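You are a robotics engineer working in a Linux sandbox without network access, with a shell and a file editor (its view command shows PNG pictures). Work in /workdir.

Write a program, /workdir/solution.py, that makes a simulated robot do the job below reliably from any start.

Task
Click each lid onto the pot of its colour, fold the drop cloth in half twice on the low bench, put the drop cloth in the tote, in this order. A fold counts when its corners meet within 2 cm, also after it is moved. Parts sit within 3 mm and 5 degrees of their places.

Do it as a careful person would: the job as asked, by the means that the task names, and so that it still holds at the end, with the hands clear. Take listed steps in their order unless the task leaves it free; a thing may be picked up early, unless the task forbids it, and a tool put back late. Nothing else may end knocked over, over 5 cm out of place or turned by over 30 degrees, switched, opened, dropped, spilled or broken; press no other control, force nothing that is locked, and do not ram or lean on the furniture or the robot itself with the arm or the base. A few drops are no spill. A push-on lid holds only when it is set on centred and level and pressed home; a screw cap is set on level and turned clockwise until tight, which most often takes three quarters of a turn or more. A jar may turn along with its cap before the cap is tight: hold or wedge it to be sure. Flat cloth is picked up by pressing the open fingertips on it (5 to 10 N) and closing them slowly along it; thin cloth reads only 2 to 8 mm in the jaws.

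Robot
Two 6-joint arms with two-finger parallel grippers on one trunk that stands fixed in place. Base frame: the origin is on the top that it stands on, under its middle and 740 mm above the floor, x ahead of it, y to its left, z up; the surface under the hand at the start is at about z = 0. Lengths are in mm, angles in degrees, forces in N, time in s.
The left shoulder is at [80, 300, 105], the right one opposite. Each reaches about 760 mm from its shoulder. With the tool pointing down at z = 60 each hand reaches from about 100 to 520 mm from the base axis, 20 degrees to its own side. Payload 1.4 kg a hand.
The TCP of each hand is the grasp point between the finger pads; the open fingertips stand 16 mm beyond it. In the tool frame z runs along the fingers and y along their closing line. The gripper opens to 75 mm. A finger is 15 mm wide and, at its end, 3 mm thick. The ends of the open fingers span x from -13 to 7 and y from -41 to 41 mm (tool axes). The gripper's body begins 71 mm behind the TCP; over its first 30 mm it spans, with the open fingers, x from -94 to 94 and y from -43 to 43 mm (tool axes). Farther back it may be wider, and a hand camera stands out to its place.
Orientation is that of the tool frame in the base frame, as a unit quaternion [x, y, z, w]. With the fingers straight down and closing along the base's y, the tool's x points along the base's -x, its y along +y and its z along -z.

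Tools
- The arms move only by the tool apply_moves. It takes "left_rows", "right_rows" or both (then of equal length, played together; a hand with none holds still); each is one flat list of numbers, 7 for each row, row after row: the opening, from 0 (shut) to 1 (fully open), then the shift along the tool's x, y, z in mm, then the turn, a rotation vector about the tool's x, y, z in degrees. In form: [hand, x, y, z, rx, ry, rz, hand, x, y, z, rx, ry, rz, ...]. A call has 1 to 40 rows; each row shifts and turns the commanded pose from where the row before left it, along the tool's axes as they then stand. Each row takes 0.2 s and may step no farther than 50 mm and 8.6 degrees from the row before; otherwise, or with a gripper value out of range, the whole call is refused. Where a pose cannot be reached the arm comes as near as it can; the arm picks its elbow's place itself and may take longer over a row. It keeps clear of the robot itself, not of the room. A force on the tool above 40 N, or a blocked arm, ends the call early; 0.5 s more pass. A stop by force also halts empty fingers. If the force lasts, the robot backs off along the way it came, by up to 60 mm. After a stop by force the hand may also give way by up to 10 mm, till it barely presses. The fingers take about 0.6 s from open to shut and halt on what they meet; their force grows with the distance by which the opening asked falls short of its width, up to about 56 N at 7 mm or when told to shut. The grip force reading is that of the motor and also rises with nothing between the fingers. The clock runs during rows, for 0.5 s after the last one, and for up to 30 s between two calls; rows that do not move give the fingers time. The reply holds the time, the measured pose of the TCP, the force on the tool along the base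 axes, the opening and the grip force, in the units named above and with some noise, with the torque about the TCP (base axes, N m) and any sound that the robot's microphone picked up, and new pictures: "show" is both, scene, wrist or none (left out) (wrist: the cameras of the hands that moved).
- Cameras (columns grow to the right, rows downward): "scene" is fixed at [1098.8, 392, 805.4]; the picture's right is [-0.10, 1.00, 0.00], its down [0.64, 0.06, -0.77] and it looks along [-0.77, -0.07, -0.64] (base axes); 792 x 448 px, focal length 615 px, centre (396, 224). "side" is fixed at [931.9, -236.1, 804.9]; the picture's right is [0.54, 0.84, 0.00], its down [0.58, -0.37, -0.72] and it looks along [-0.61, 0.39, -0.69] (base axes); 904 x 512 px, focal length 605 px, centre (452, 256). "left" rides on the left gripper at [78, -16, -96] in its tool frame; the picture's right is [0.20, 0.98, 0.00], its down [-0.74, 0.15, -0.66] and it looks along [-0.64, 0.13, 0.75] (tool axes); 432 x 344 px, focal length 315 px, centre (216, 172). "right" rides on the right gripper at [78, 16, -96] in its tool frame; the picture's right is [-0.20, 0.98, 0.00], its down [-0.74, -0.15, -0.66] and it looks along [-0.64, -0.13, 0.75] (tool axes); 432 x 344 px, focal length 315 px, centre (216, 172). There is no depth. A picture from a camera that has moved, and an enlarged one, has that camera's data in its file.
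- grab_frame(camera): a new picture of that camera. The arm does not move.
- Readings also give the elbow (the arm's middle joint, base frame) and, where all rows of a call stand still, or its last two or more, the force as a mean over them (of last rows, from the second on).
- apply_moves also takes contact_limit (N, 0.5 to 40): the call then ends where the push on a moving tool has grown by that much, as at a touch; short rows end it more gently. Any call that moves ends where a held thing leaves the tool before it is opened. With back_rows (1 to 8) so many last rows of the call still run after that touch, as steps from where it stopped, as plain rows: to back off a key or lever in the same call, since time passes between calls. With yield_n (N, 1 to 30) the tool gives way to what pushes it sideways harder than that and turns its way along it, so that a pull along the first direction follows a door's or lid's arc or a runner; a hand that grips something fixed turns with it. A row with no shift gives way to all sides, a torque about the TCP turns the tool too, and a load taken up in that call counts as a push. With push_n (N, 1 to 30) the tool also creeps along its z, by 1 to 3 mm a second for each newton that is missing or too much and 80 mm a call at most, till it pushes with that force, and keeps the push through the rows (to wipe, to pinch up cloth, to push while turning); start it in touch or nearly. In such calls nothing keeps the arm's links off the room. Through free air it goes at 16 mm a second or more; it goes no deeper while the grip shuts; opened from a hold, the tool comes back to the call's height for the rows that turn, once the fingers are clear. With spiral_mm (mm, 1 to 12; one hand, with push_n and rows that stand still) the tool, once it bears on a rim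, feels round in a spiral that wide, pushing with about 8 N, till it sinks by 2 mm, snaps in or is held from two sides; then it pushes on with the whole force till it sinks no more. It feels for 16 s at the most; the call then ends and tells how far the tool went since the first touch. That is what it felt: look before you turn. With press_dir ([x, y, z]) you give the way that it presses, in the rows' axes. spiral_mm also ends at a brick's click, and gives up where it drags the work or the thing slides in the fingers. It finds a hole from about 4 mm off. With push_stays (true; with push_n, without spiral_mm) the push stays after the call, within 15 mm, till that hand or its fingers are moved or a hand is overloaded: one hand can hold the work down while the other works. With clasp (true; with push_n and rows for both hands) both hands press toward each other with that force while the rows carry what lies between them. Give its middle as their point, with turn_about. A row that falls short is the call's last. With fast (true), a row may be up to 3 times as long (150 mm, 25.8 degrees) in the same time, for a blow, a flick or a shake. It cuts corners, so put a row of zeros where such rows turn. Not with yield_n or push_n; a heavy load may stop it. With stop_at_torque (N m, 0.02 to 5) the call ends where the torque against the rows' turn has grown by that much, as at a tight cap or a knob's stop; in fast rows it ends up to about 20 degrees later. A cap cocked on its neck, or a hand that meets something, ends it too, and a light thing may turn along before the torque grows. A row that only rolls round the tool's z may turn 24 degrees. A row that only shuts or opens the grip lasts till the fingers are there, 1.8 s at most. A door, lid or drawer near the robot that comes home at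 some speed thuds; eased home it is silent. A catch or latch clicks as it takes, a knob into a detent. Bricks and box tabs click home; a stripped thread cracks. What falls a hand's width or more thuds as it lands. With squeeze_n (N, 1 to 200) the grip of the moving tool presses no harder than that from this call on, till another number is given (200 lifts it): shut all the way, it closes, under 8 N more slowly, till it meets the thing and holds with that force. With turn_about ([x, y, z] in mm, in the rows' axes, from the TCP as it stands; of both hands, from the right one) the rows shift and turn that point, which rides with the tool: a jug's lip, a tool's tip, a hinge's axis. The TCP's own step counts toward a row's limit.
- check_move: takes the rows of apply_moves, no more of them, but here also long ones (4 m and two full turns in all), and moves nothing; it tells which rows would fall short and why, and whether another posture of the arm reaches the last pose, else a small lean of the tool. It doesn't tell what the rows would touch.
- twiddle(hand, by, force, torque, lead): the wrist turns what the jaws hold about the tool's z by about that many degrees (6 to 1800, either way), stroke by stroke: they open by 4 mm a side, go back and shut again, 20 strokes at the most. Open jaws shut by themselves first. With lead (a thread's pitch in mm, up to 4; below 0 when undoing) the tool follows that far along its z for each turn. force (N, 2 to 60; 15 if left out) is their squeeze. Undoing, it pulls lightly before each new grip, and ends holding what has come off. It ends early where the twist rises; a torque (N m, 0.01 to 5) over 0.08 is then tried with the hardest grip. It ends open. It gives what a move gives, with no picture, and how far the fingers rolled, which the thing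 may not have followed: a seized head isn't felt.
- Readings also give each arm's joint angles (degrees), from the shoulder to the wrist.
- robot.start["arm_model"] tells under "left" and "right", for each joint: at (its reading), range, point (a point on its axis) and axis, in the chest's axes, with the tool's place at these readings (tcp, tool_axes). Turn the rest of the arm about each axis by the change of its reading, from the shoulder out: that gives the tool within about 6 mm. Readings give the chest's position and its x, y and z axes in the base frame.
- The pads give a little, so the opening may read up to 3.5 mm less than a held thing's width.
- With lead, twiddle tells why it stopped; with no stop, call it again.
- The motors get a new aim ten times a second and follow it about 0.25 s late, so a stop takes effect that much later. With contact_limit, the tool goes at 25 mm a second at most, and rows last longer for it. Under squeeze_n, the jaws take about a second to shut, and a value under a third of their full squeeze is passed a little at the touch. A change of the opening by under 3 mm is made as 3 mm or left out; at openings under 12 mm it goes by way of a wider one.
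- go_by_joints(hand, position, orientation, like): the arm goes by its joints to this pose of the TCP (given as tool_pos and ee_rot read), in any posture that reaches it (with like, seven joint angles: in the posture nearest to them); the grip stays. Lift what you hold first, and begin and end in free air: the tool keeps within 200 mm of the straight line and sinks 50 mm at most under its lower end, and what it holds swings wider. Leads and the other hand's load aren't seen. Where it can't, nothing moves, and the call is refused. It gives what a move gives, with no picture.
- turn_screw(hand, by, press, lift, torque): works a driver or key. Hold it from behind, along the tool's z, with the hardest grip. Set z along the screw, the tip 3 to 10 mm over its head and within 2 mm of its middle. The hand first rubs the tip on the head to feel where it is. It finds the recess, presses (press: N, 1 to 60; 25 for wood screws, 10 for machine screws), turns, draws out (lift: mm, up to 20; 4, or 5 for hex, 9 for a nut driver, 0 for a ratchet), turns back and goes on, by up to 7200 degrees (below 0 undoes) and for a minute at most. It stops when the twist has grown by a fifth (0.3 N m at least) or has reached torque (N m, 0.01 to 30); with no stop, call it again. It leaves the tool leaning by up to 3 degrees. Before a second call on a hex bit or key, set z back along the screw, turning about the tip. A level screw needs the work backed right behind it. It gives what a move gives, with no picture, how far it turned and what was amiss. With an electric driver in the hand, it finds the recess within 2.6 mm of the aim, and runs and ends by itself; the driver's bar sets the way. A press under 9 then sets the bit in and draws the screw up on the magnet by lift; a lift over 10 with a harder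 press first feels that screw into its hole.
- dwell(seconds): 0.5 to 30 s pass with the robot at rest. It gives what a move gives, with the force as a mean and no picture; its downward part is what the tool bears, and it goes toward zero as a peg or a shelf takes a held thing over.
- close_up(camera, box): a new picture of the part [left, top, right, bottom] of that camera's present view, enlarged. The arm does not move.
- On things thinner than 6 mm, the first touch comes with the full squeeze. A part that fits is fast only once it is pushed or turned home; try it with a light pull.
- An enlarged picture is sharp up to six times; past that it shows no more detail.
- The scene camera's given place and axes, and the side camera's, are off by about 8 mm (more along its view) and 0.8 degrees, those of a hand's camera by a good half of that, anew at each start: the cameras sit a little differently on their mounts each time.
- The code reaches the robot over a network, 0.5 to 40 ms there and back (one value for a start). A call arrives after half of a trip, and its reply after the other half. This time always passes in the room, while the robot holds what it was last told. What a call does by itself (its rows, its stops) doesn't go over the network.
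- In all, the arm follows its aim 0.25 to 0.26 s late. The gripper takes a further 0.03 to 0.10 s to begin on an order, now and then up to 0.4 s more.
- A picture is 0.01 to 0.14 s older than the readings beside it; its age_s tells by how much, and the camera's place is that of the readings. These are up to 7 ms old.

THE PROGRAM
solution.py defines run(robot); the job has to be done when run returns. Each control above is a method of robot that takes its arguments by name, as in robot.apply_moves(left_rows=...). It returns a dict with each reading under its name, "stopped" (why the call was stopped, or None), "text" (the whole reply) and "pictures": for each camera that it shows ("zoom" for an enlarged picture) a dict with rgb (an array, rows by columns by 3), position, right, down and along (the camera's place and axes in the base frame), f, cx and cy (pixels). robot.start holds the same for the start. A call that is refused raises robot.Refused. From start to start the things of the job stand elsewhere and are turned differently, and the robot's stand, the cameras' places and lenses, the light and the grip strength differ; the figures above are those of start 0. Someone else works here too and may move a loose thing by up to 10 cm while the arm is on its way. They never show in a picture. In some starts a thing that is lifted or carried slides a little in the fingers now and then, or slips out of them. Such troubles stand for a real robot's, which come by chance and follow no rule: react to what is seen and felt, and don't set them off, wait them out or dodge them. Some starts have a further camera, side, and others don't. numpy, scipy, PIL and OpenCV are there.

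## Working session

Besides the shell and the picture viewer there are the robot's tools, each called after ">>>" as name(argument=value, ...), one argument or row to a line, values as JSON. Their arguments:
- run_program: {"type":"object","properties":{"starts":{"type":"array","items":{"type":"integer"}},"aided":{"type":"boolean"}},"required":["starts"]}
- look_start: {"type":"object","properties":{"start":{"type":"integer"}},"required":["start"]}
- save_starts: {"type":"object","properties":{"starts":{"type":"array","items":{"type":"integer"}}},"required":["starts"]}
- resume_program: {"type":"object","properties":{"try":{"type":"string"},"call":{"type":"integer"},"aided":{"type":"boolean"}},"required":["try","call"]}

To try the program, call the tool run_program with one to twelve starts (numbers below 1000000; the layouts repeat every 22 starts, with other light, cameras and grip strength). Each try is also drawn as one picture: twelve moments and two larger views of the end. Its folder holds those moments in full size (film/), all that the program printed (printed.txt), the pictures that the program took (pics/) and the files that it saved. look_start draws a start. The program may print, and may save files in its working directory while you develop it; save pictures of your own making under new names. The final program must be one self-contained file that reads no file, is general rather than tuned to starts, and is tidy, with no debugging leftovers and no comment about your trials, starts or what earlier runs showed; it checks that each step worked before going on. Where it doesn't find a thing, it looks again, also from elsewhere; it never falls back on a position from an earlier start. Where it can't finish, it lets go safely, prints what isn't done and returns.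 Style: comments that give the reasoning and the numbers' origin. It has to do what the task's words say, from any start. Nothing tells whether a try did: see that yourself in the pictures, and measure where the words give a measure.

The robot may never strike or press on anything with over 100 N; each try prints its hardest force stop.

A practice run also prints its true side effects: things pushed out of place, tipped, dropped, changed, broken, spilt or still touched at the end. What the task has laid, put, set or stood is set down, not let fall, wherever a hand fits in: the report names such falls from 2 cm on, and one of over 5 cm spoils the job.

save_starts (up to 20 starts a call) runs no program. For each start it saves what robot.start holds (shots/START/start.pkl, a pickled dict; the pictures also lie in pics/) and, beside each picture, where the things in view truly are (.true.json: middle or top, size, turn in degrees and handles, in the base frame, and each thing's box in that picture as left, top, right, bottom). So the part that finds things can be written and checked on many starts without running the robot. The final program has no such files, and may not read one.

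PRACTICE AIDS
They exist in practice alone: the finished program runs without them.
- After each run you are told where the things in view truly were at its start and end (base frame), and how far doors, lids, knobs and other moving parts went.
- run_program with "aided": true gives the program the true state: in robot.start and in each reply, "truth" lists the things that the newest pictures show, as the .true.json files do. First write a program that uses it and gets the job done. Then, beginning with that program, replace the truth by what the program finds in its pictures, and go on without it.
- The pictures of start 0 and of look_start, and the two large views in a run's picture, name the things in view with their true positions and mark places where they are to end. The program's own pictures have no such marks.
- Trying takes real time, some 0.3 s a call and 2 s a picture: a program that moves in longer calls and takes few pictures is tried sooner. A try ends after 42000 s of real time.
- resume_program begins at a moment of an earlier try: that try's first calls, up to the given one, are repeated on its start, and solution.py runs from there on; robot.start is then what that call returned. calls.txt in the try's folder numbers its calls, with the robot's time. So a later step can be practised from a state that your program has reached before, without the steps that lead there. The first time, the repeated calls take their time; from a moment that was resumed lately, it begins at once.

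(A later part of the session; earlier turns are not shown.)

>>> resume_program(
  try="049_start4",
  call=547,
  aided=true,
)

```text
start 4: the program ran to its end; ended at 974 s after 53 calls; force stops 0; side effects: none; picture: runs/053_start4/film.png
truly, at the start (base frame, mm): pot lid middle [443.0, -173.0, 19.0], turned 68.0 degrees; pot lid middle [553.0, -191.0, 19.0], turned 103.0 degrees; pot lid middle [295.0, -189.0, 19.0], turned 90.0 degrees; pot lid middle [365.0, -215.0, 19.0], turned -74.0 degrees; drop cloth middle [460.0, 177.0, 26.0], its own corners [[374.0, 268.0, 1.0], [449.0, 180.0, 1.0], [391.0, 42.0, 1.0], [525.0, 179.0, 1.0]], 17% lying open; low bench top [250.0, 230.0, 0.0], turned 90.0 degrees; tote top [398.0, 597.0, 4.0], turned 105.0 degrees; paint pot board middle [415.0, -135.0, 9.0], turned 90.0 degrees; paint pot strip middle [415.0, -99.0, 33.0], turned 90.0 degrees; tote middle [398.0, 597.0, 30.0], turned 105.0 degrees
truly, at the end (base frame, mm): pot lid middle [443.0, -173.0, 19.0], turned 68.0 degrees; pot lid middle [553.0, -191.0, 19.0], turned 103.0 degrees; pot lid middle [295.0, -189.0, 19.0], turned 90.0 degrees; pot lid middle [365.0, -215.0, 19.0], turned -74.0 degrees; drop cloth middle [386.0, 159.0, 7.0], its own corners [[303.0, 265.0, 1.0], [303.0, 245.0, 6.0], [293.0, 232.0, 33.0], [308.0, 252.0, 2.0]], 24% lying open; low bench top [250.0, 230.0, 0.0], turned 90.0 degrees; tote top [398.0, 597.0, 4.0], turned 105.0 degrees; paint pot board middle [415.0, -135.0, 9.0], turned 90.0 degrees; paint pot strip middle [415.0, -99.0, 33.0], turned 90.0 degrees; tote middle [398.0, 597.0, 30.0], turned 105.0 degrees
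saved twice after own call 53
```

```bash
cd /workdir/dev; cat ../runs/053_start4/notes.txt | grep -v carry | cut -c1-220; python3 ks.py 053 '(placed|opened|pushed|look|folded)' 4 430
```

```text
4: stack 0.84 Corner([220.6  75.6] in 26 angle 90 straight 0.00 hems [10.   3.6]) expected [226.8  77.3   1. ]
4: pinch left Corner([220.6  75.6] in 26 angle 90 straight 0.00 hems [10.   3.6]) yaw 21.21 lean 30.00
7: pressed [-1.8  3.2  1. ] [-2.0, 1.9, 10.8] level 1.05
9: shut [ 1.1 -1.2  1. ] 2.40 59.00
13: stack -0.60 Corner([442.5 -18.1] in 111 angle 90 straight 0.00 hems [0. 0.]) expected [442.8 -17.9   1. ]
16: stack 0.92 Corner([426.4 -18.9] in 109 angle 90 straight 0.00 hems [2.8 4.2]) expected [442.8 -17.9   1. ]
19: stack 1.00 Corner([426.2 -19.6] in 110 angle 90 straight 0.00 hems [5.  2.2]) expected [426.4 -18.9   1. ]
19: pinch right Corner([426.2 -19.6] in 110 angle 90 straight 0.00 hems [5.  2.2]) yaw 79.39 lean 10.00
23: pressed [1.6 3.  2.7] [0.3, 1.6, 8.7] level 0.17
25: shut [-4.4  2.4  3.9] 2.70 58.60
29: ## dragged t=935 [[304, 268, 1], [213, 55, 186], [210, 54, 192], [308, 259, 3]] sides [296   6 295  10] [('l', 1, 13, 2.0, 'r'), ('r', 1, 205, 2.7, 'r')]
29: end 196.97
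29: release left 0.67 0 -20 0 [  8.3  -2.   43.5 -38.9 -19.8  82.4] bulge 44.52
29: release right 5.41 0 50 10 [ 47.5  41.3  -9.5 -82.5  -2.6 -10.4] bulge 92.47
33: ## placed t=943 [[303, 265, 1], [309, 224, 38], [310, 225, 43], [308, 253, 2]] sides [55  5 49 13] [('l', 1, 16, 2.0, 'r'), ('r', 1, 186, 2.7, 'r')]
34: tip left [305.7 229.3  23.1] [170.9 225.1]
35: tip right [477.6 146.6  21.1] [164.6  34.4]
53: ## folded t=974 [[303, 265, 1], [303, 245, 6], [293, 232, 33], [308, 252, 2]] sides [20 31 39 13] []
53: [array([202.5, 242. ]), array([184.2, 233.9]), array([168.3, 237.8]), array([192.6, 232.2])]
12
```

View /workdir/view/a.png

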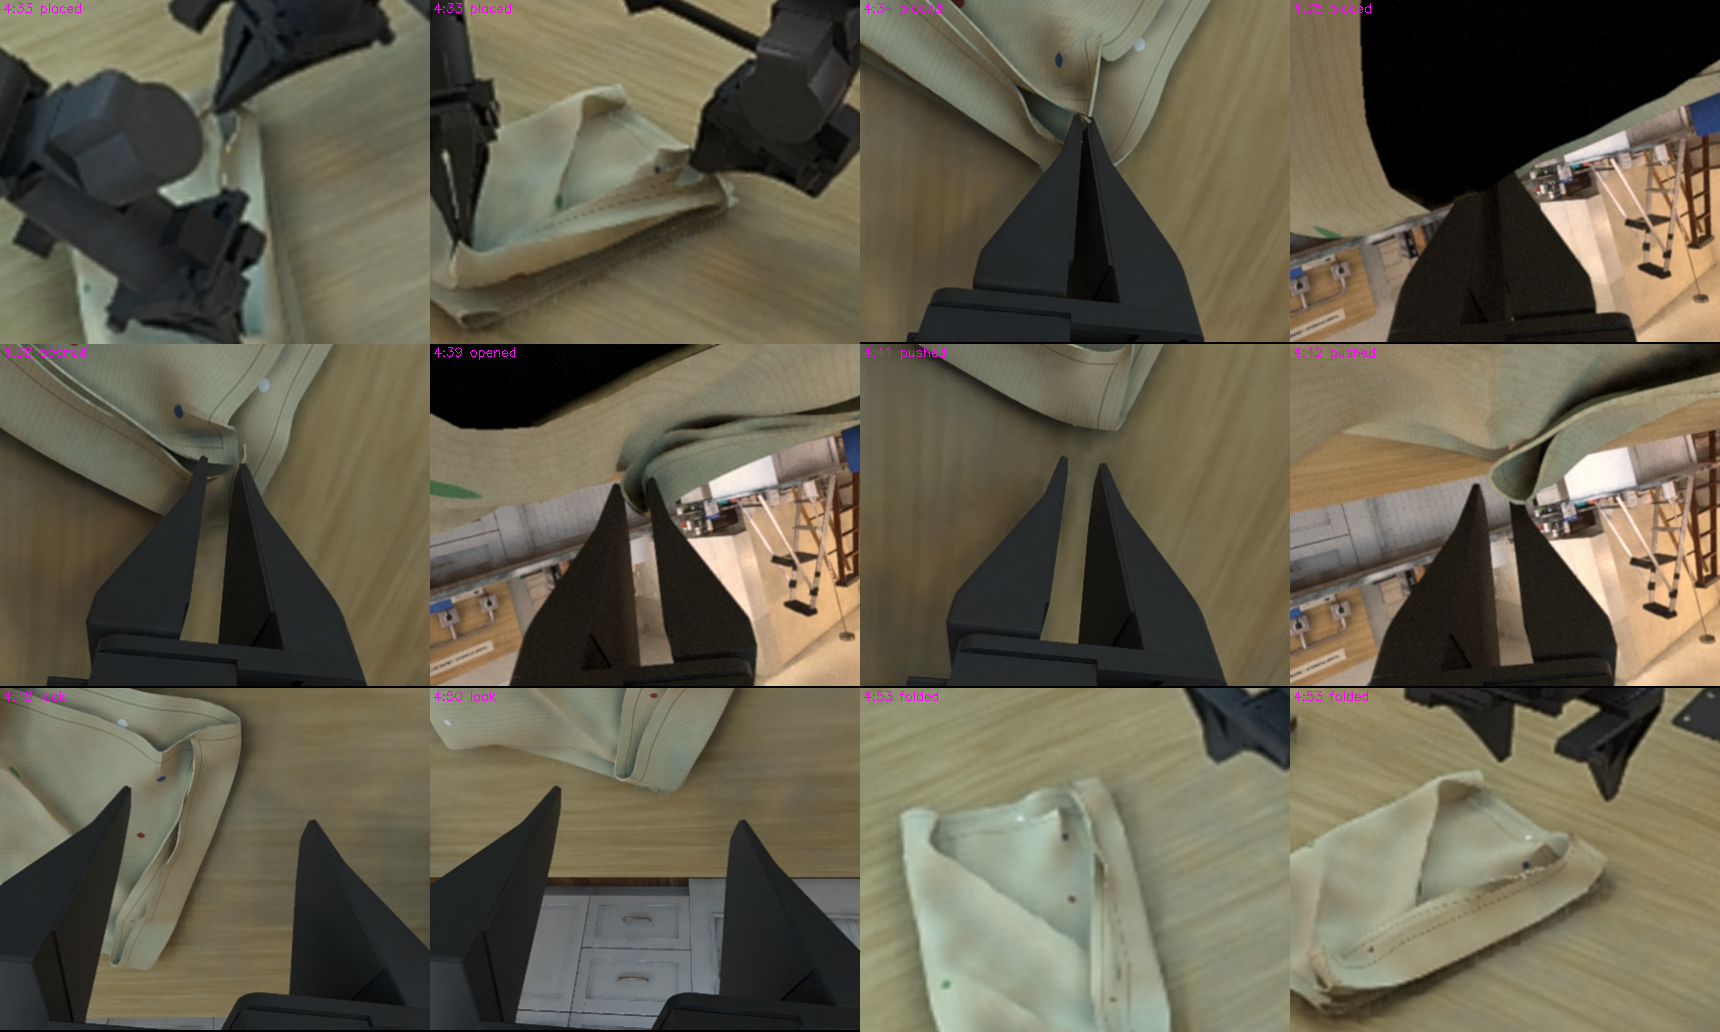

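```bash
cd /workdir && cat > exp/lab_sweep.py <<'EOF'
def snap(m,p,yaw,tag):
    m.set_jaws({m.near:JAW})
    s=m.look_at(m.near,p,yaw,m.drapes(45),220)
    if s: keep(m,s,tag)
    return s
def sweep(m,corner,z,back=75,past=15,opening=0):
    a=m.near;w=along(corner.inward)
    p0,p1=corner.place+back*w,corner.place-past*w
    best=min((m.strain_at_bench(a,corner.place+30*w,corner.inward+k*np.pi/2,spread=15,opening=10) for k in KS),key=lambda r:r[0][0])
    tool=best[1][0];note('sweep',corner,yaw_of(tool)/DEG,best[0])
    m.set_jaws({a:opening},2)
    m.among(m.drapes(35),lambda:m.travel(a,a.for_tip(at_height(p0,50),tool)))
    a.wish=tool
    m.carry({a:[at_height(p0,z+1)]},speed=50,rest=1);m.settle(a,at_height(p0,z),1.5,3)
    keep(m,m.hand_shot(a),'before')
    m.carry({a:[at_height((p0+p1)/2,z)]},speed=50);note('mid',a.tip,m.reply['left_force']);keep(m,m.hand_shot(a),'mid')
    m.carry({a:[at_height(p1,z)]},speed=50);note('end',a.tip,m.reply['left_force'])
    m.carry({a:[at_height(p1-10*w,70)]})
def main(robot):
    m=load(robot,'052_start4',Folder,'twice');m.take(robot.start);side=m.side
    for p,inward in ((side(212,10),side.yaw+135*DEG),(side(215,243),side.yaw-135*DEG)):
        s=snap(m,p,heading(p-m.near.base),'look')
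        c=m.chart(s,p,90,.75).stack(Corner(p,inward),30) or Corner(p,inward)
        sweep(m,c,Z)
        snap(m,p,heading(p-m.near.base),'after')
    m.among(m.drapes(50),lambda:m.park(np.array([side(215,0),side(215,220),side(50,0),side(50,220)])))
    see(m,'swept');note([side.measure(p) for p in truth_corners(m)])
EOF
(echo "KS=(1,-1);Z=9"; cat exp/lab_sweep.py) | sh mk.sh; tail -2 runs/052_start4/calls.txt | cut -c1-100
```

```text
601 953.0 s grab_frame
602 953.0 s grab_frame
```

>>> resume_program(
  try="052_start4",
  call=602,
  aided=true,
)

```text
start 4: the program ran to its end; ended at 1004 s after 35 calls; force stops 0; side effects: none; picture: runs/054_start4/film.png
truly, at the start (base frame, mm): pot lid middle [443.0, -173.0, 19.0], turned 68.0 degrees; pot lid middle [553.0, -191.0, 19.0], turned 103.0 degrees; pot lid middle [295.0, -189.0, 19.0], turned 90.0 degrees; pot lid middle [365.0, -215.0, 19.0], turned -74.0 degrees; drop cloth middle [460.0, 177.0, 26.0], its own corners [[374.0, 268.0, 1.0], [449.0, 180.0, 1.0], [391.0, 42.0, 1.0], [525.0, 179.0, 1.0]], 17% lying open; low bench top [250.0, 230.0, 0.0], turned 90.0 degrees; tote top [398.0, 597.0, 4.0], turned 105.0 degrees; paint pot board middle [415.0, -135.0, 9.0], turned 90.0 degrees; paint pot strip middle [415.0, -99.0, 33.0], turned 90.0 degrees; tote middle [398.0, 597.0, 30.0], turned 105.0 degrees
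truly, at the end (base frame, mm): pot lid middle [443.0, -173.0, 19.0], turned 68.0 degrees; pot lid middle [553.0, -191.0, 19.0], turned 103.0 degrees; pot lid middle [295.0, -189.0, 19.0], turned 90.0 degrees; pot lid middle [365.0, -215.0, 19.0], turned -74.0 degrees; drop cloth middle [396.0, 177.0, 6.0], its own corners [[307.0, 280.0, 1.0], [306.0, 275.0, 15.0], [322.0, 302.0, 1.0], [312.0, 271.0, 2.0]], 27% lying open; low bench top [250.0, 230.0, 0.0], turned 90.0 degrees; tote top [398.0, 597.0, 4.0], turned 105.0 degrees; paint pot board middle [415.0, -135.0, 9.0], turned 90.0 degrees; paint pot strip middle [415.0, -99.0, 33.0], turned 90.0 degrees; tote middle [398.0, 597.0, 30.0], turned 105.0 degrees
```

```bash
cd /workdir/dev; cat ../runs/054_start4/notes.txt | grep -v carry | cut -c1-220; python3 ks.py 054 '(look|before|mid|after|swept)' 4 430
```

```text
0:    ! 953.00 None ['taken']
3: stack 0.64 Corner([547.6 203.4] in 194 angle 90 straight 0.00 hems [-1.4 -2.2]) expected [519.1 180.1   1. ]
3: sweep Corner([547.6 203.4] in 194 angle 90 straight 0.00 hems [-1.4 -2.2]) -76.19 [0.2]
11: mid [516.8 198.2  10.4] [-5.6, 0.4, 0.3]
13: end [563.7 204.9  10.8] [-3.5, -0.3, 0.0]
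20: stack 0.81 Corner([302.6 290.3] in -59 angle 90 straight 0.00 hems [-0.4  5. ]) expected [307.1 276.8   1. ]
20: sweep Corner([302.6 290.3] in -59 angle 90 straight 0.00 hems [-0.4  5. ]) 31.21 [0.2]
26: mid [316.4 262.4   7.9] [2.2, -0.4, 0.1]
28: end [293.1 303.3   8.6] [1.0, -0.2, -0.1]
35: ## swept t=1004 [[307, 280, 1], [306, 275, 15], [322, 302, 1], [312, 271, 2]] sides [14 34 32 10] []
35: [array([217.8, 244.4]), array([212.9, 243.3]), array([244. , 239.5]), array([211.6, 236.2])]
10
```

View /workdir/view/a.png

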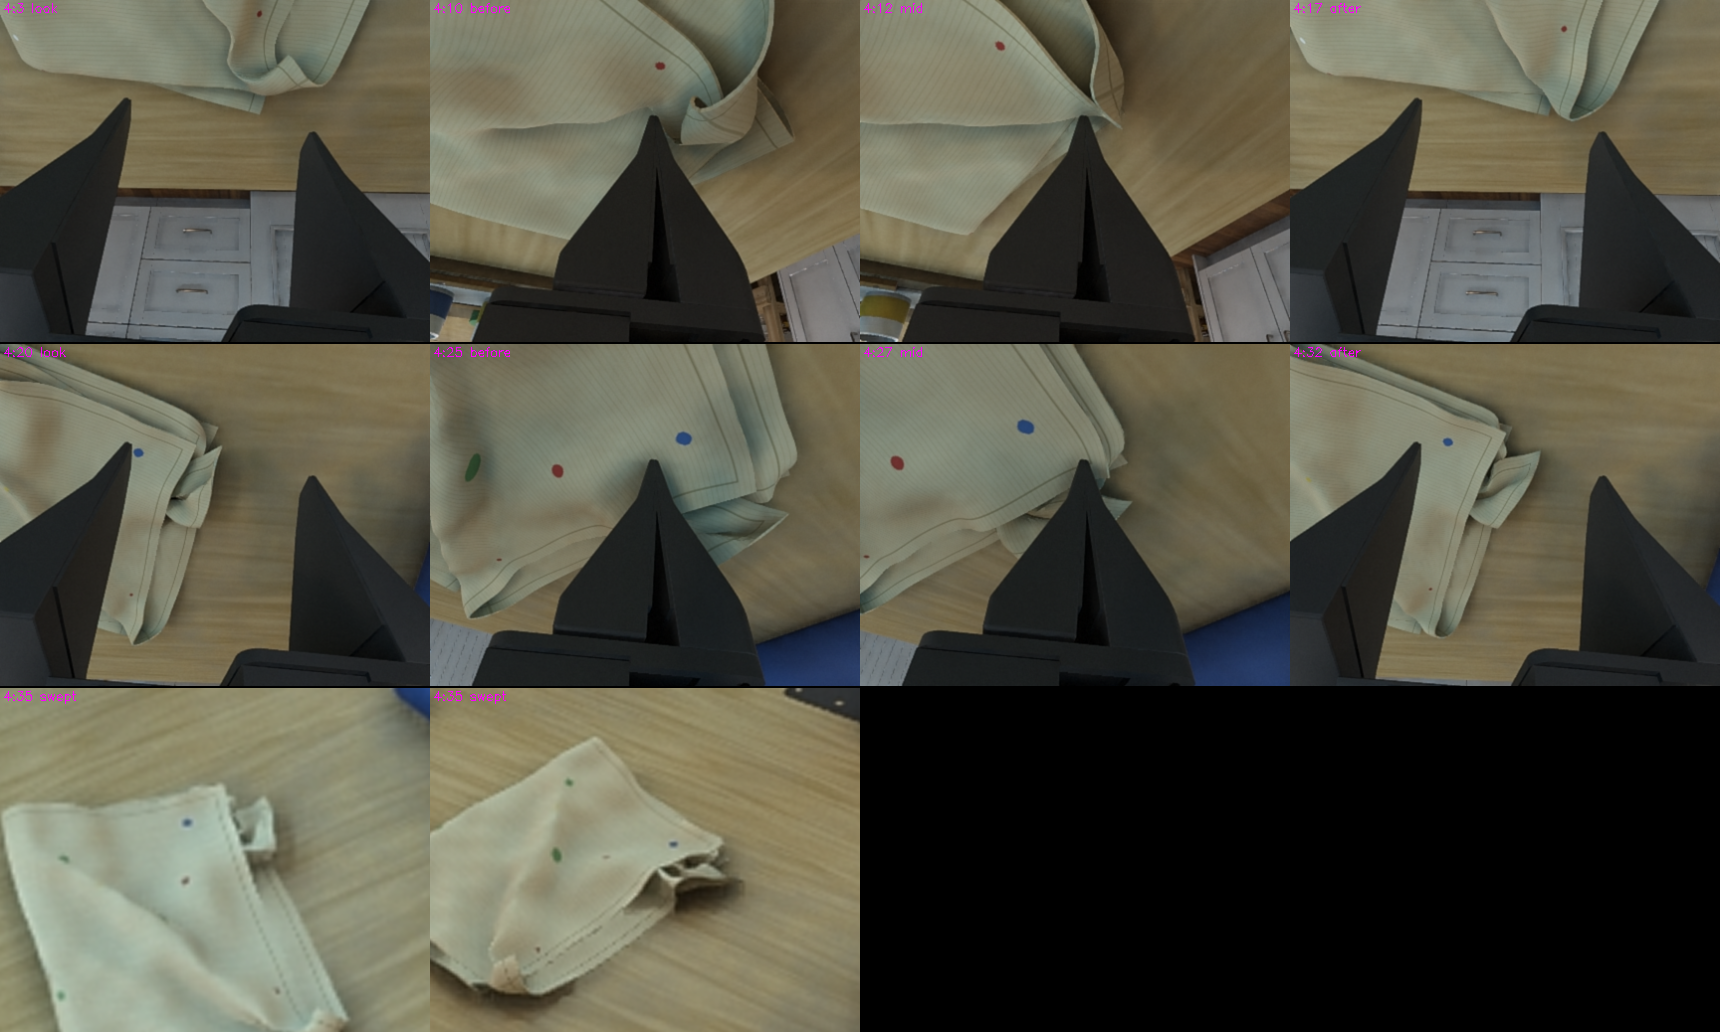

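```bash
cd /workdir && sh mk.sh <<'EOF'
def main(robot):
    m=load(robot,'052_start4',Folder,'twice');m.take(robot.start);side=m.side
    try: m.stow(Corner(side(215,243),side.yaw-135*DEG))
    except Trouble as t: note('trouble',t)
    a=m.near
    m.set_jaws({a:JAW})
    for k in (-40,40):
        s=m.look_at(a,m.tote.place*[1,1,0],heading(m.tote.place-a.base)+k*DEG,m.drapes(70),330)
        if s: keep(m,s,'look')
    see(m,'end')
EOF
```

```text
(no output)
```

>>> resume_program(
  try="052_start4",
  call=602,
  aided=true,
)

```text
start 4: the program ran to its end; ended at 999 s after 32 calls; force stops 0; side effects: none; picture: runs/055_start4/film.png
truly, at the start (base frame, mm): pot lid middle [443.0, -173.0, 19.0], turned 68.0 degrees; pot lid middle [553.0, -191.0, 19.0], turned 103.0 degrees; pot lid middle [295.0, -189.0, 19.0], turned 90.0 degrees; pot lid middle [365.0, -215.0, 19.0], turned -74.0 degrees; drop cloth middle [460.0, 177.0, 26.0], its own corners [[374.0, 268.0, 1.0], [449.0, 180.0, 1.0], [391.0, 42.0, 1.0], [525.0, 179.0, 1.0]], 17% lying open; low bench top [250.0, 230.0, 0.0], turned 90.0 degrees; tote top [398.0, 597.0, 4.0], turned 105.0 degrees; paint pot board middle [415.0, -135.0, 9.0], turned 90.0 degrees; paint pot strip middle [415.0, -99.0, 33.0], turned 90.0 degrees; tote middle [398.0, 597.0, 30.0], turned 105.0 degrees
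truly, at the end (base frame, mm): pot lid middle [443.0, -173.0, 19.0], turned 68.0 degrees; pot lid middle [553.0, -191.0, 19.0], turned 103.0 degrees; pot lid middle [295.0, -189.0, 19.0], turned 90.0 degrees; pot lid middle [365.0, -215.0, 19.0], turned -74.0 degrees; drop cloth middle [484.0, 610.0, 32.0], its own corners [[438.0, 678.0, 10.0], [318.0, 524.0, 26.0], [331.0, 644.0, 12.0], [518.0, 503.0, 1.0]], 30% lying open; low bench top [250.0, 230.0, 0.0], turned 90.0 degrees; tote middle [398.0, 597.0, 30.0], turned 105.0 degrees; paint pot board middle [415.0, -135.0, 9.0], turned 90.0 degrees; paint pot strip middle [415.0, -99.0, 33.0], turned 90.0 degrees
```

```bash
cd /workdir/dev; cat ../runs/055_start4/notes.txt | cut -c1-220; python3 ks.py 055 '.' 4 430
```

```text
0:    ! 953.00 None ['taken']
3: stack 0.71 Corner([301.2 264.6] in -68 angle 90 straight 0.00 hems [ 4.2 -0.3]) expected [307.1 276.8   1. ]
3: pinch left Corner([301.2 264.6] in -68 angle 90 straight 0.00 hems [ 4.2 -0.3]) yaw -68.79 lean 10.00
7: pressed [0.4 0.4 1.5] [-3.0, 0.1, 8.5] level -0.33
9: shut [9.8 1.8 2.4] 2.00 58.50
10: stow 1.00 [532.1 550.7   4. ] 104.64
10: carry {'left': array([368. , 120.5, 354.6])} gap 304.26 clear [45]
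13: ## lifted t=974 [[296, 163, 94], [357, 127, 372], [273, 238, 1], [291, 192, 1]] sides [286 396  49  97] [('l', 1, 20, 2.0, 'r')]
13: carry {'left': array([476.6, 695.8, 354.6])} gap 317.85 clear [109]
16: ## over t=980 [[418, 648, 89], [465, 685, 370], [327, 650, 7], [518, 498, 1]] sides [287 389 244 200] [('l', 1, 21, 2.0, 'r')]
16: carry {'left': array([308.5, 518.4,  18. ])} gap 487.21 clear [13]
21: ## in t=988 [[438, 678, 10], [316, 522, 33], [331, 644, 12], [518, 503, 1]] sides [199 124 234 192] [('l', 1, 20, 2.0, 'r')]
22: carry {'left': array([310.2, 519. , 110. ])} gap 487.35 clear [9]
25: ## stowed t=991 [[438, 678, 10], [318, 524, 26], [331, 644, 12], [518, 503, 1]] sides [195 121 234 192] []
32: ## end t=999 [[438, 678, 10], [318, 524, 26], [331, 644, 12], [518, 503, 1]] sides [195 121 234 192] []
14
```

View /workdir/view/a.png

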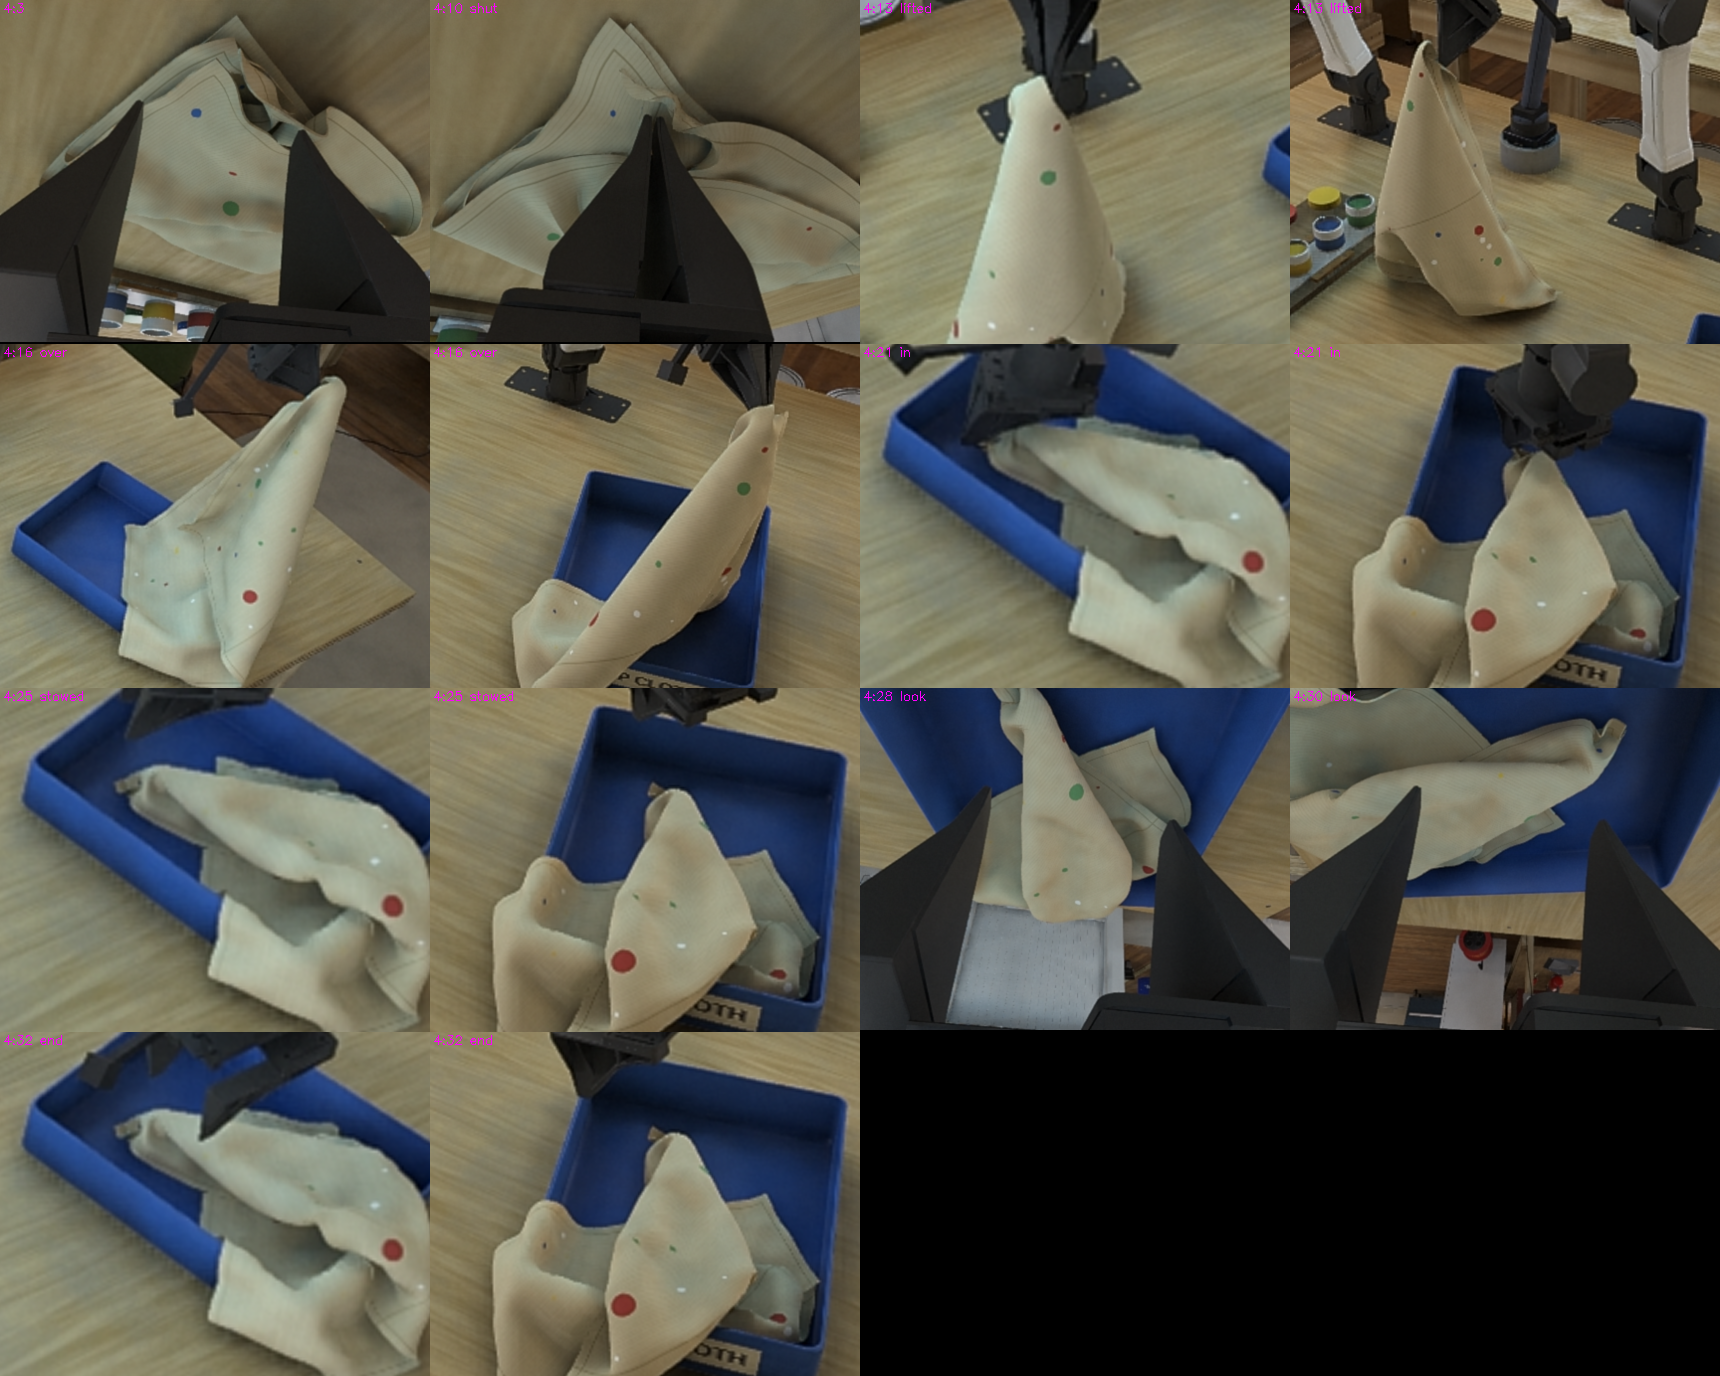

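```bash
cd /workdir && cat > exp/lab_stow.py <<'EOF'
def take_stack(m,arm,corner,inset,**o):
    tool,chart=m.approach(arm,corner,INSET+3,**o);m.pinch(arm,corner,tool,INSET);keep(m,m.hand_shot(arm),'shut');see(m,'shut')
Folder.take_stack=take_stack
def main(robot):
    m=load(robot,'052_start4',Folder,'twice');m.take(robot.start);side=m.side
    try: m.stow(Corner(V(307,279,1),side.yaw-135*DEG))
    except Trouble as t: note('trouble',t)
    a=m.near
    m.set_jaws({a:JAW})
    for k in (-40,40):
        s=m.look_at(a,m.tote.place*[1,1,0],heading(m.tote.place-a.base)+k*DEG,m.drapes(70),330)
        if s: keep(m,s,'look')
    see(m,'end')
EOF
(echo "INSET=26"; cat exp/lab_stow.py) | sh mk.sh
```

```text
(no output)
```

>>> resume_program(
  try="052_start4",
  call=602,
  aided=true,
)

```text
start 4: the program ran to its end; ended at 998 s after 33 calls; force stops 0; side effects: none; picture: runs/056_start4/film.png
truly, at the start (base frame, mm): pot lid middle [443.0, -173.0, 19.0], turned 68.0 degrees; pot lid middle [553.0, -191.0, 19.0], turned 103.0 degrees; pot lid middle [295.0, -189.0, 19.0], turned 90.0 degrees; pot lid middle [365.0, -215.0, 19.0], turned -74.0 degrees; drop cloth middle [460.0, 177.0, 26.0], its own corners [[374.0, 268.0, 1.0], [449.0, 180.0, 1.0], [391.0, 42.0, 1.0], [525.0, 179.0, 1.0]], 17% lying open; low bench top [250.0, 230.0, 0.0], turned 90.0 degrees; tote top [398.0, 597.0, 4.0], turned 105.0 degrees; paint pot board middle [415.0, -135.0, 9.0], turned 90.0 degrees; paint pot strip middle [415.0, -99.0, 33.0], turned 90.0 degrees; tote middle [398.0, 597.0, 30.0], turned 105.0 degrees
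truly, at the end (base frame, mm): pot lid middle [443.0, -173.0, 19.0], turned 68.0 degrees; pot lid middle [553.0, -191.0, 19.0], turned 103.0 degrees; pot lid middle [295.0, -189.0, 19.0], turned 90.0 degrees; pot lid middle [365.0, -215.0, 19.0], turned -74.0 degrees; drop cloth middle [386.0, 586.0, 20.0], its own corners [[311.0, 496.0, 10.0], [311.0, 525.0, 48.0], [292.0, 502.0, 35.0], [317.0, 504.0, 23.0]], 19% lying open; low bench top [250.0, 230.0, 0.0], turned 90.0 degrees; tote top [398.0, 597.0, 4.0], turned 105.0 degrees; tote middle [398.0, 597.0, 30.0], turned 105.0 degrees; paint pot board middle [415.0, -135.0, 9.0], turned 90.0 degrees; paint pot strip middle [415.0, -99.0, 33.0], turned 90.0 degrees
```

```bash
cd /workdir/dev; cat ../runs/056_start4/notes.txt | cut -c1-220; python3 ks.py 056 '.' 4 430
```

```text
0:    ! 953.00 None ['taken']
3: pinch left Corner([307. 279.] in -69 angle 90 straight 0.00 hems [0. 0.]) yaw -68.79 lean 10.00
6: pressed [-2.   0.3 -0.8] [-1.5, -0.7, 7.8] level -1.06
8: shut [ 6.1  2.3 -0.6] 4.10 58.90
11: ## shut t=969 [[316, 276, 16], [325, 250, 39], [318, 282, 18], [321, 267, 22]] sides [35 38 15 11] [('l', 3, 23, 4.1, 'r')]
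11: stow 1.00 [532.1 550.7   4. ] 104.64
11: carry {'left': array([370.1, 134.1, 353.8])} gap 316.26 clear [42]
14: ## lifted t=974 [[346, 153, 355], [350, 145, 390], [349, 162, 355], [349, 150, 366]] sides [36 38 16 11] [('l', 3, 25, 3.7, 'r')]
14: carry {'left': array([476.8, 695.6, 353.8])} gap 329.75 clear [109]
17: ## over t=979 [[459, 676, 340], [454, 674, 375], [454, 672, 335], [459, 677, 351]] sides [35 40 17 11] [('l', 3, 24, 3.7, 'r')]
17: carry {'left': array([311.3, 516.8,  18. ])} gap 487.23 clear [13]
22: ## in t=987 [[308, 501, 33], [325, 527, 51], [299, 499, 36], [313, 510, 37]] sides [35 41 17 11] [('l', 3, 23, 3.7, 'r')]
23: carry {'left': array([312.8, 517.7, 110. ])} gap 487.22 clear [9]
26: ## stowed t=990 [[311, 496, 10], [311, 525, 48], [292, 502, 35], [317, 504, 23]] sides [47 32 27 16] []
33: ## end t=998 [[311, 496, 10], [311, 525, 48], [292, 502, 35], [317, 504, 23]] sides [47 32 27 16] []
16
```

View /workdir/view/a.png

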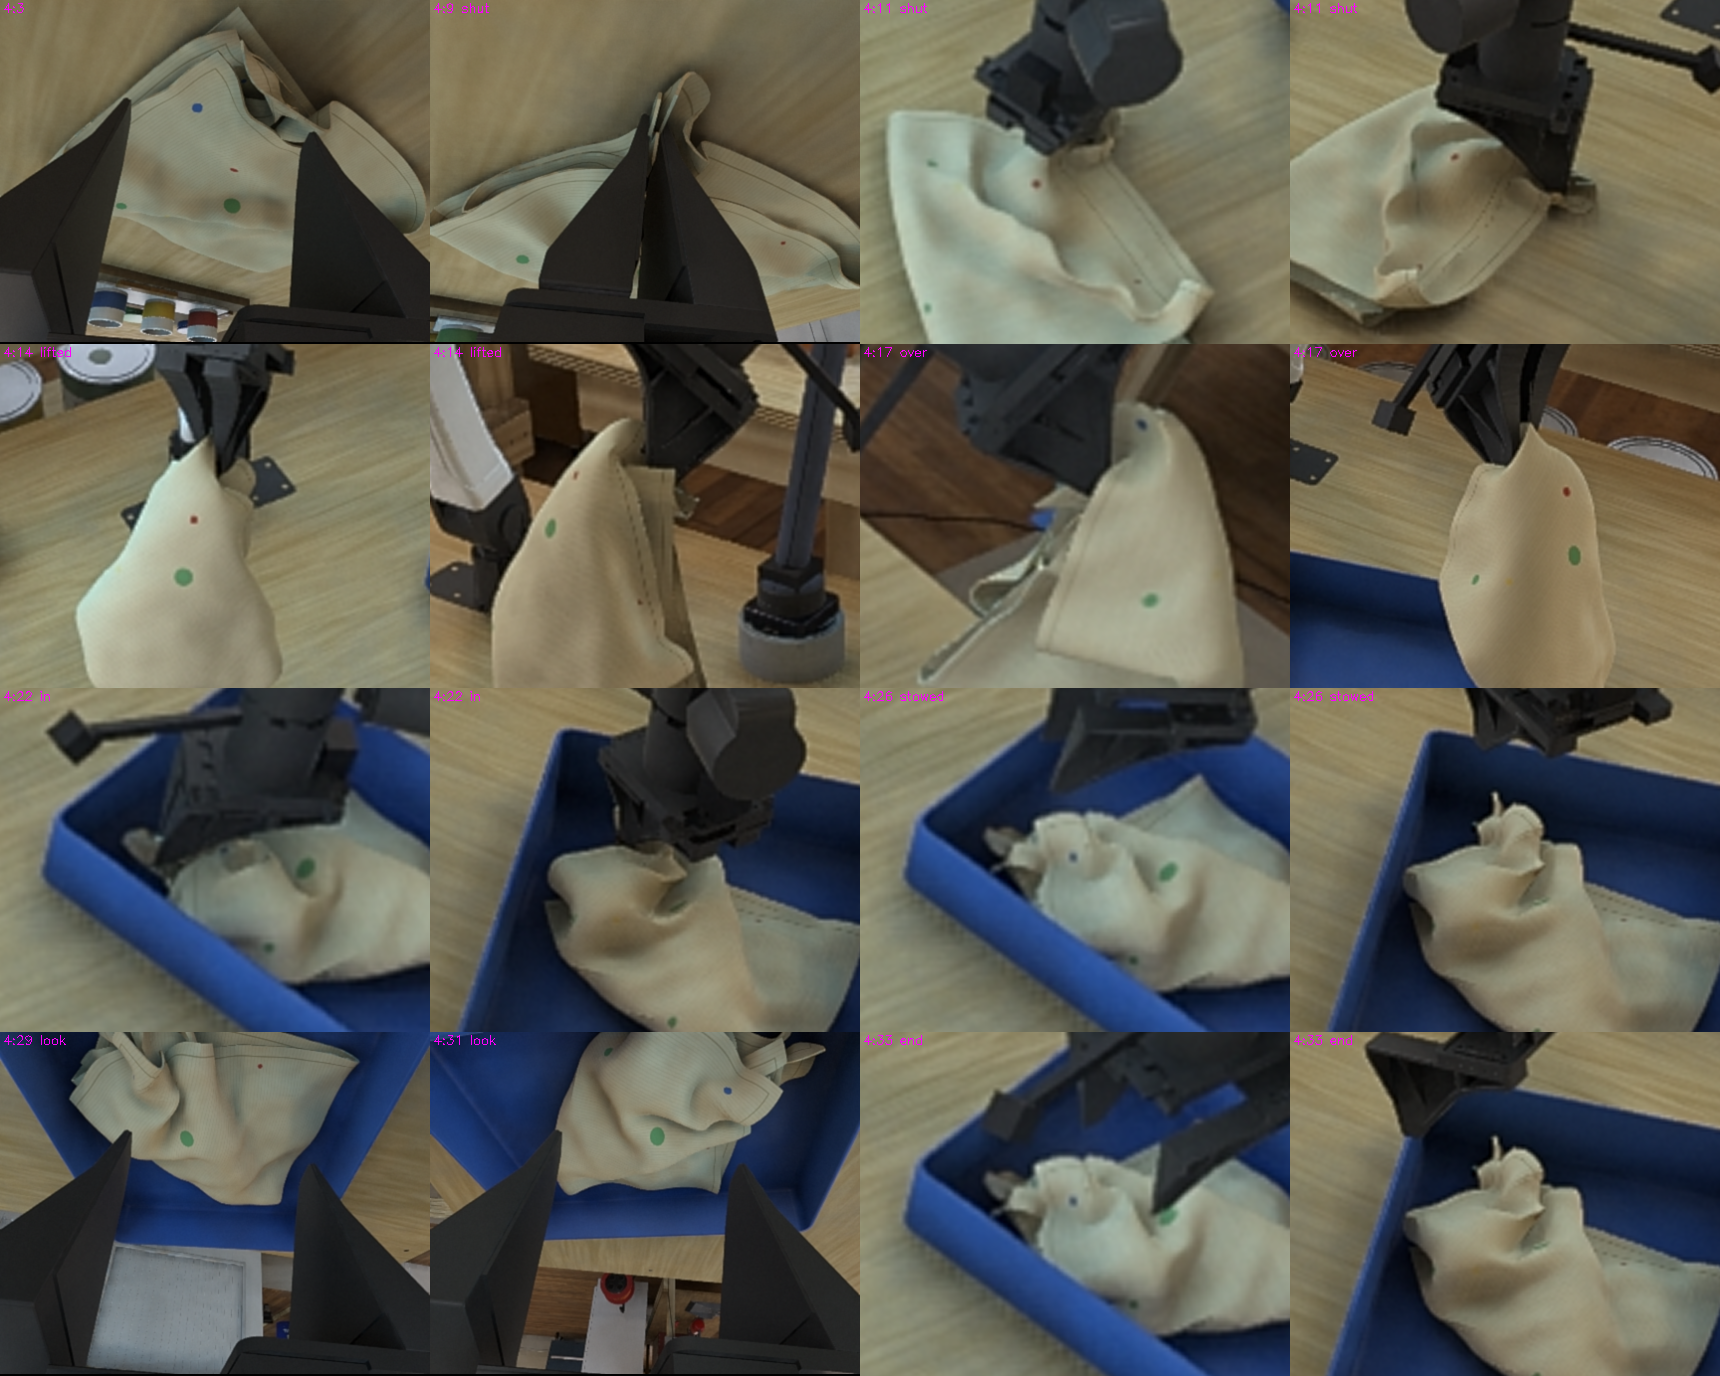

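```bash
cd /workdir && cat > exp/lab_stow.py <<'EOF'
def main(robot):
    m=load(robot,'052_start4',Folder,'twice');m.take(robot.start);side=m.side;a=m.near
    corner=Corner(V(530,188,1),side.yaw+135*DEG)
    tool,chart=m.approach(a,corner,29,both_ways=True)
    note(chart.stack(corner,30))
    m.pinch(a,corner,tool,26);keep(m,m.hand_shot(a),'shut');see(m,'shut')
    u=along(15*DEG);v=along(105*DEG);T=lambda p,q,z:at_height(m.tote.place,z)+p*u+q*v
    def wish(y,l): return {a:tool_axes(y*DEG,l*DEG)}
    m.carry({a:[V(540,215,20),V(530,290,25)]},wish(50,10),speed=70);see(m,'1')
    m.carry({a:[V(470,360,50),T(-10,-170,85)]},wish(85,10),speed=70);see(m,'2')
    m.carry({a:[T(-40,-90,90),T(-35,-10,70)]},wish(85,15),speed=70);see(m,'3')
    m.carry({a:[T(10,60,50)]},wish(65,25),speed=70);see(m,'4')
    m.carry({a:[T(70,85,35),T(118,88,22)]},wish(50,35),speed=70);see(m,'5')
    m.let_go([a])
    m.set_jaws({a:JAW})
    for k in (-40,40):
        s=m.look_at(a,m.tote.place*[1,1,0],heading(m.tote.place-a.base)+k*DEG,m.drapes(70),380)
        if s: keep(m,s,'look')
    see(m,'end')
EOF
(echo "INSET=26"; cat exp/lab_stow.py) | sh mk.sh
sed -i 's|P=np.vstack(\[s.corners,\[s.middle\]\])|P=np.vstack([s.corners,[s.middle],2*np.array(s.middle)-s.corners])|' dev/ks.py
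```

```text
(no output)
```

>>> resume_program(
  try="052_start4",
  call=602,
  aided=true,
)

```text
start 4: the program ran to its end; ended at 998 s after 37 calls; force stops 0; side effects: none; picture: runs/057_start4/film.png
truly, at the start (base frame, mm): pot lid middle [443.0, -173.0, 19.0], turned 68.0 degrees; pot lid middle [553.0, -191.0, 19.0], turned 103.0 degrees; pot lid middle [295.0, -189.0, 19.0], turned 90.0 degrees; pot lid middle [365.0, -215.0, 19.0], turned -74.0 degrees; drop cloth middle [460.0, 177.0, 26.0], its own corners [[374.0, 268.0, 1.0], [449.0, 180.0, 1.0], [391.0, 42.0, 1.0], [525.0, 179.0, 1.0]], 17% lying open; low bench top [250.0, 230.0, 0.0], turned 90.0 degrees; tote top [398.0, 597.0, 4.0], turned 105.0 degrees; paint pot board middle [415.0, -135.0, 9.0], turned 90.0 degrees; paint pot strip middle [415.0, -99.0, 33.0], turned 90.0 degrees; tote middle [398.0, 597.0, 30.0], turned 105.0 degrees
truly, at the end (base frame, mm): pot lid middle [443.0, -173.0, 19.0], turned 68.0 degrees; pot lid middle [553.0, -191.0, 19.0], turned 103.0 degrees; pot lid middle [295.0, -189.0, 19.0], turned 90.0 degrees; pot lid middle [365.0, -215.0, 19.0], turned -74.0 degrees; drop cloth middle [436.0, 639.0, 15.0], its own corners [[310.0, 649.0, 5.0], [313.0, 643.0, 15.0], [301.0, 693.0, 9.0], [307.0, 650.0, 5.0]], 22% lying open; low bench top [250.0, 230.0, 0.0], turned 90.0 degrees; tote top [398.0, 600.0, 4.0], turned 105.0 degrees; tote middle [398.0, 600.0, 30.0], turned 105.0 degrees; paint pot board middle [415.0, -135.0, 9.0], turned 90.0 degrees; paint pot strip middle [415.0, -99.0, 33.0], turned 90.0 degrees
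```

```bash
cd /workdir/dev; cat ../runs/057_start4/notes.txt | cut -c1-220; python3 ks.py 057 '.' 5 344
```

```text
0:    ! 953.00 None ['taken']
3: stack 0.55 Corner([544.1 210.7] in 193 angle 90 straight 0.00 hems [-2.2 -0.6]) expected [530. 188.   1.]
3: Corner([544.1 210.7] in 193 angle 90 straight 0.00 hems [-2.2 -0.6])
3: pinch left Corner([530. 188.] in 201 angle 90 straight 0.00 hems [0. 0.]) yaw 21.21 lean 10.00
8: pressed [-0.5  1.7 -2.8] [-1.7, 0.9, 9.6] level 1.12
10: shut [-7.9 13.6 -1.1] 3.70 58.80
13: ## shut t=972 [[324, 281, 1], [318, 267, 14], [333, 294, 12], [328, 272, 2]] sides [20 30 24  9] [('l', 3, 187, 3.7, 'r')]
13: carry {'left': array([530., 290.,  25.])} gap 359.63 clear [41]
16: ## 1 t=975 [[335, 280, 1], [339, 266, 15], [338, 296, 12], [343, 273, 2]] sides [20 30 25 10] [('l', 3, 190, 3.7, 'r')]
16: carry {'left': array([431.4, 433.9,  85. ])} gap 434.30 clear [52]
19: ## 2 t=979 [[307, 307, 1], [319, 302, 16], [297, 321, 11], [317, 309, 2]] sides [19 29 25 10] [('l', 1, 184, 3.7, 'r')]
19: carry {'left': array([365.8, 582. ,  70. ])} gap 480.77 clear [27]
22: ## 3 t=982 [[283, 431, 26], [294, 419, 41], [258, 428, 59], [292, 431, 29]] sides [22 41 45  9] [('l', 3, 171, 3.7, 'r')]
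22: carry {'left': array([391.2, 661.2,  50. ])} gap 487.05 clear [45]
25: ## 4 t=985 [[280, 516, 5], [286, 512, 16], [256, 550, 19], [277, 516, 5]] sides [13 48 42  3] [('l', 2, 176, 3.7, 'r')]
25: carry {'left': array([488.2, 716.2,  22. ])} gap 487.29 clear [14]
28: ## 5 t=988 [[311, 648, 5], [314, 641, 16], [302, 691, 9], [308, 649, 5]] sides [13 51 42  3] [('l', 2, 185, 3.7, 'r')]
29: carry {'left': array([490.4, 718.3, 110. ])} gap 487.29 clear [-1]
37: ## end t=998 [[310, 649, 5], [313, 643, 15], [301, 693, 9], [307, 650, 5]] sides [12 51 43  3] []
18
```

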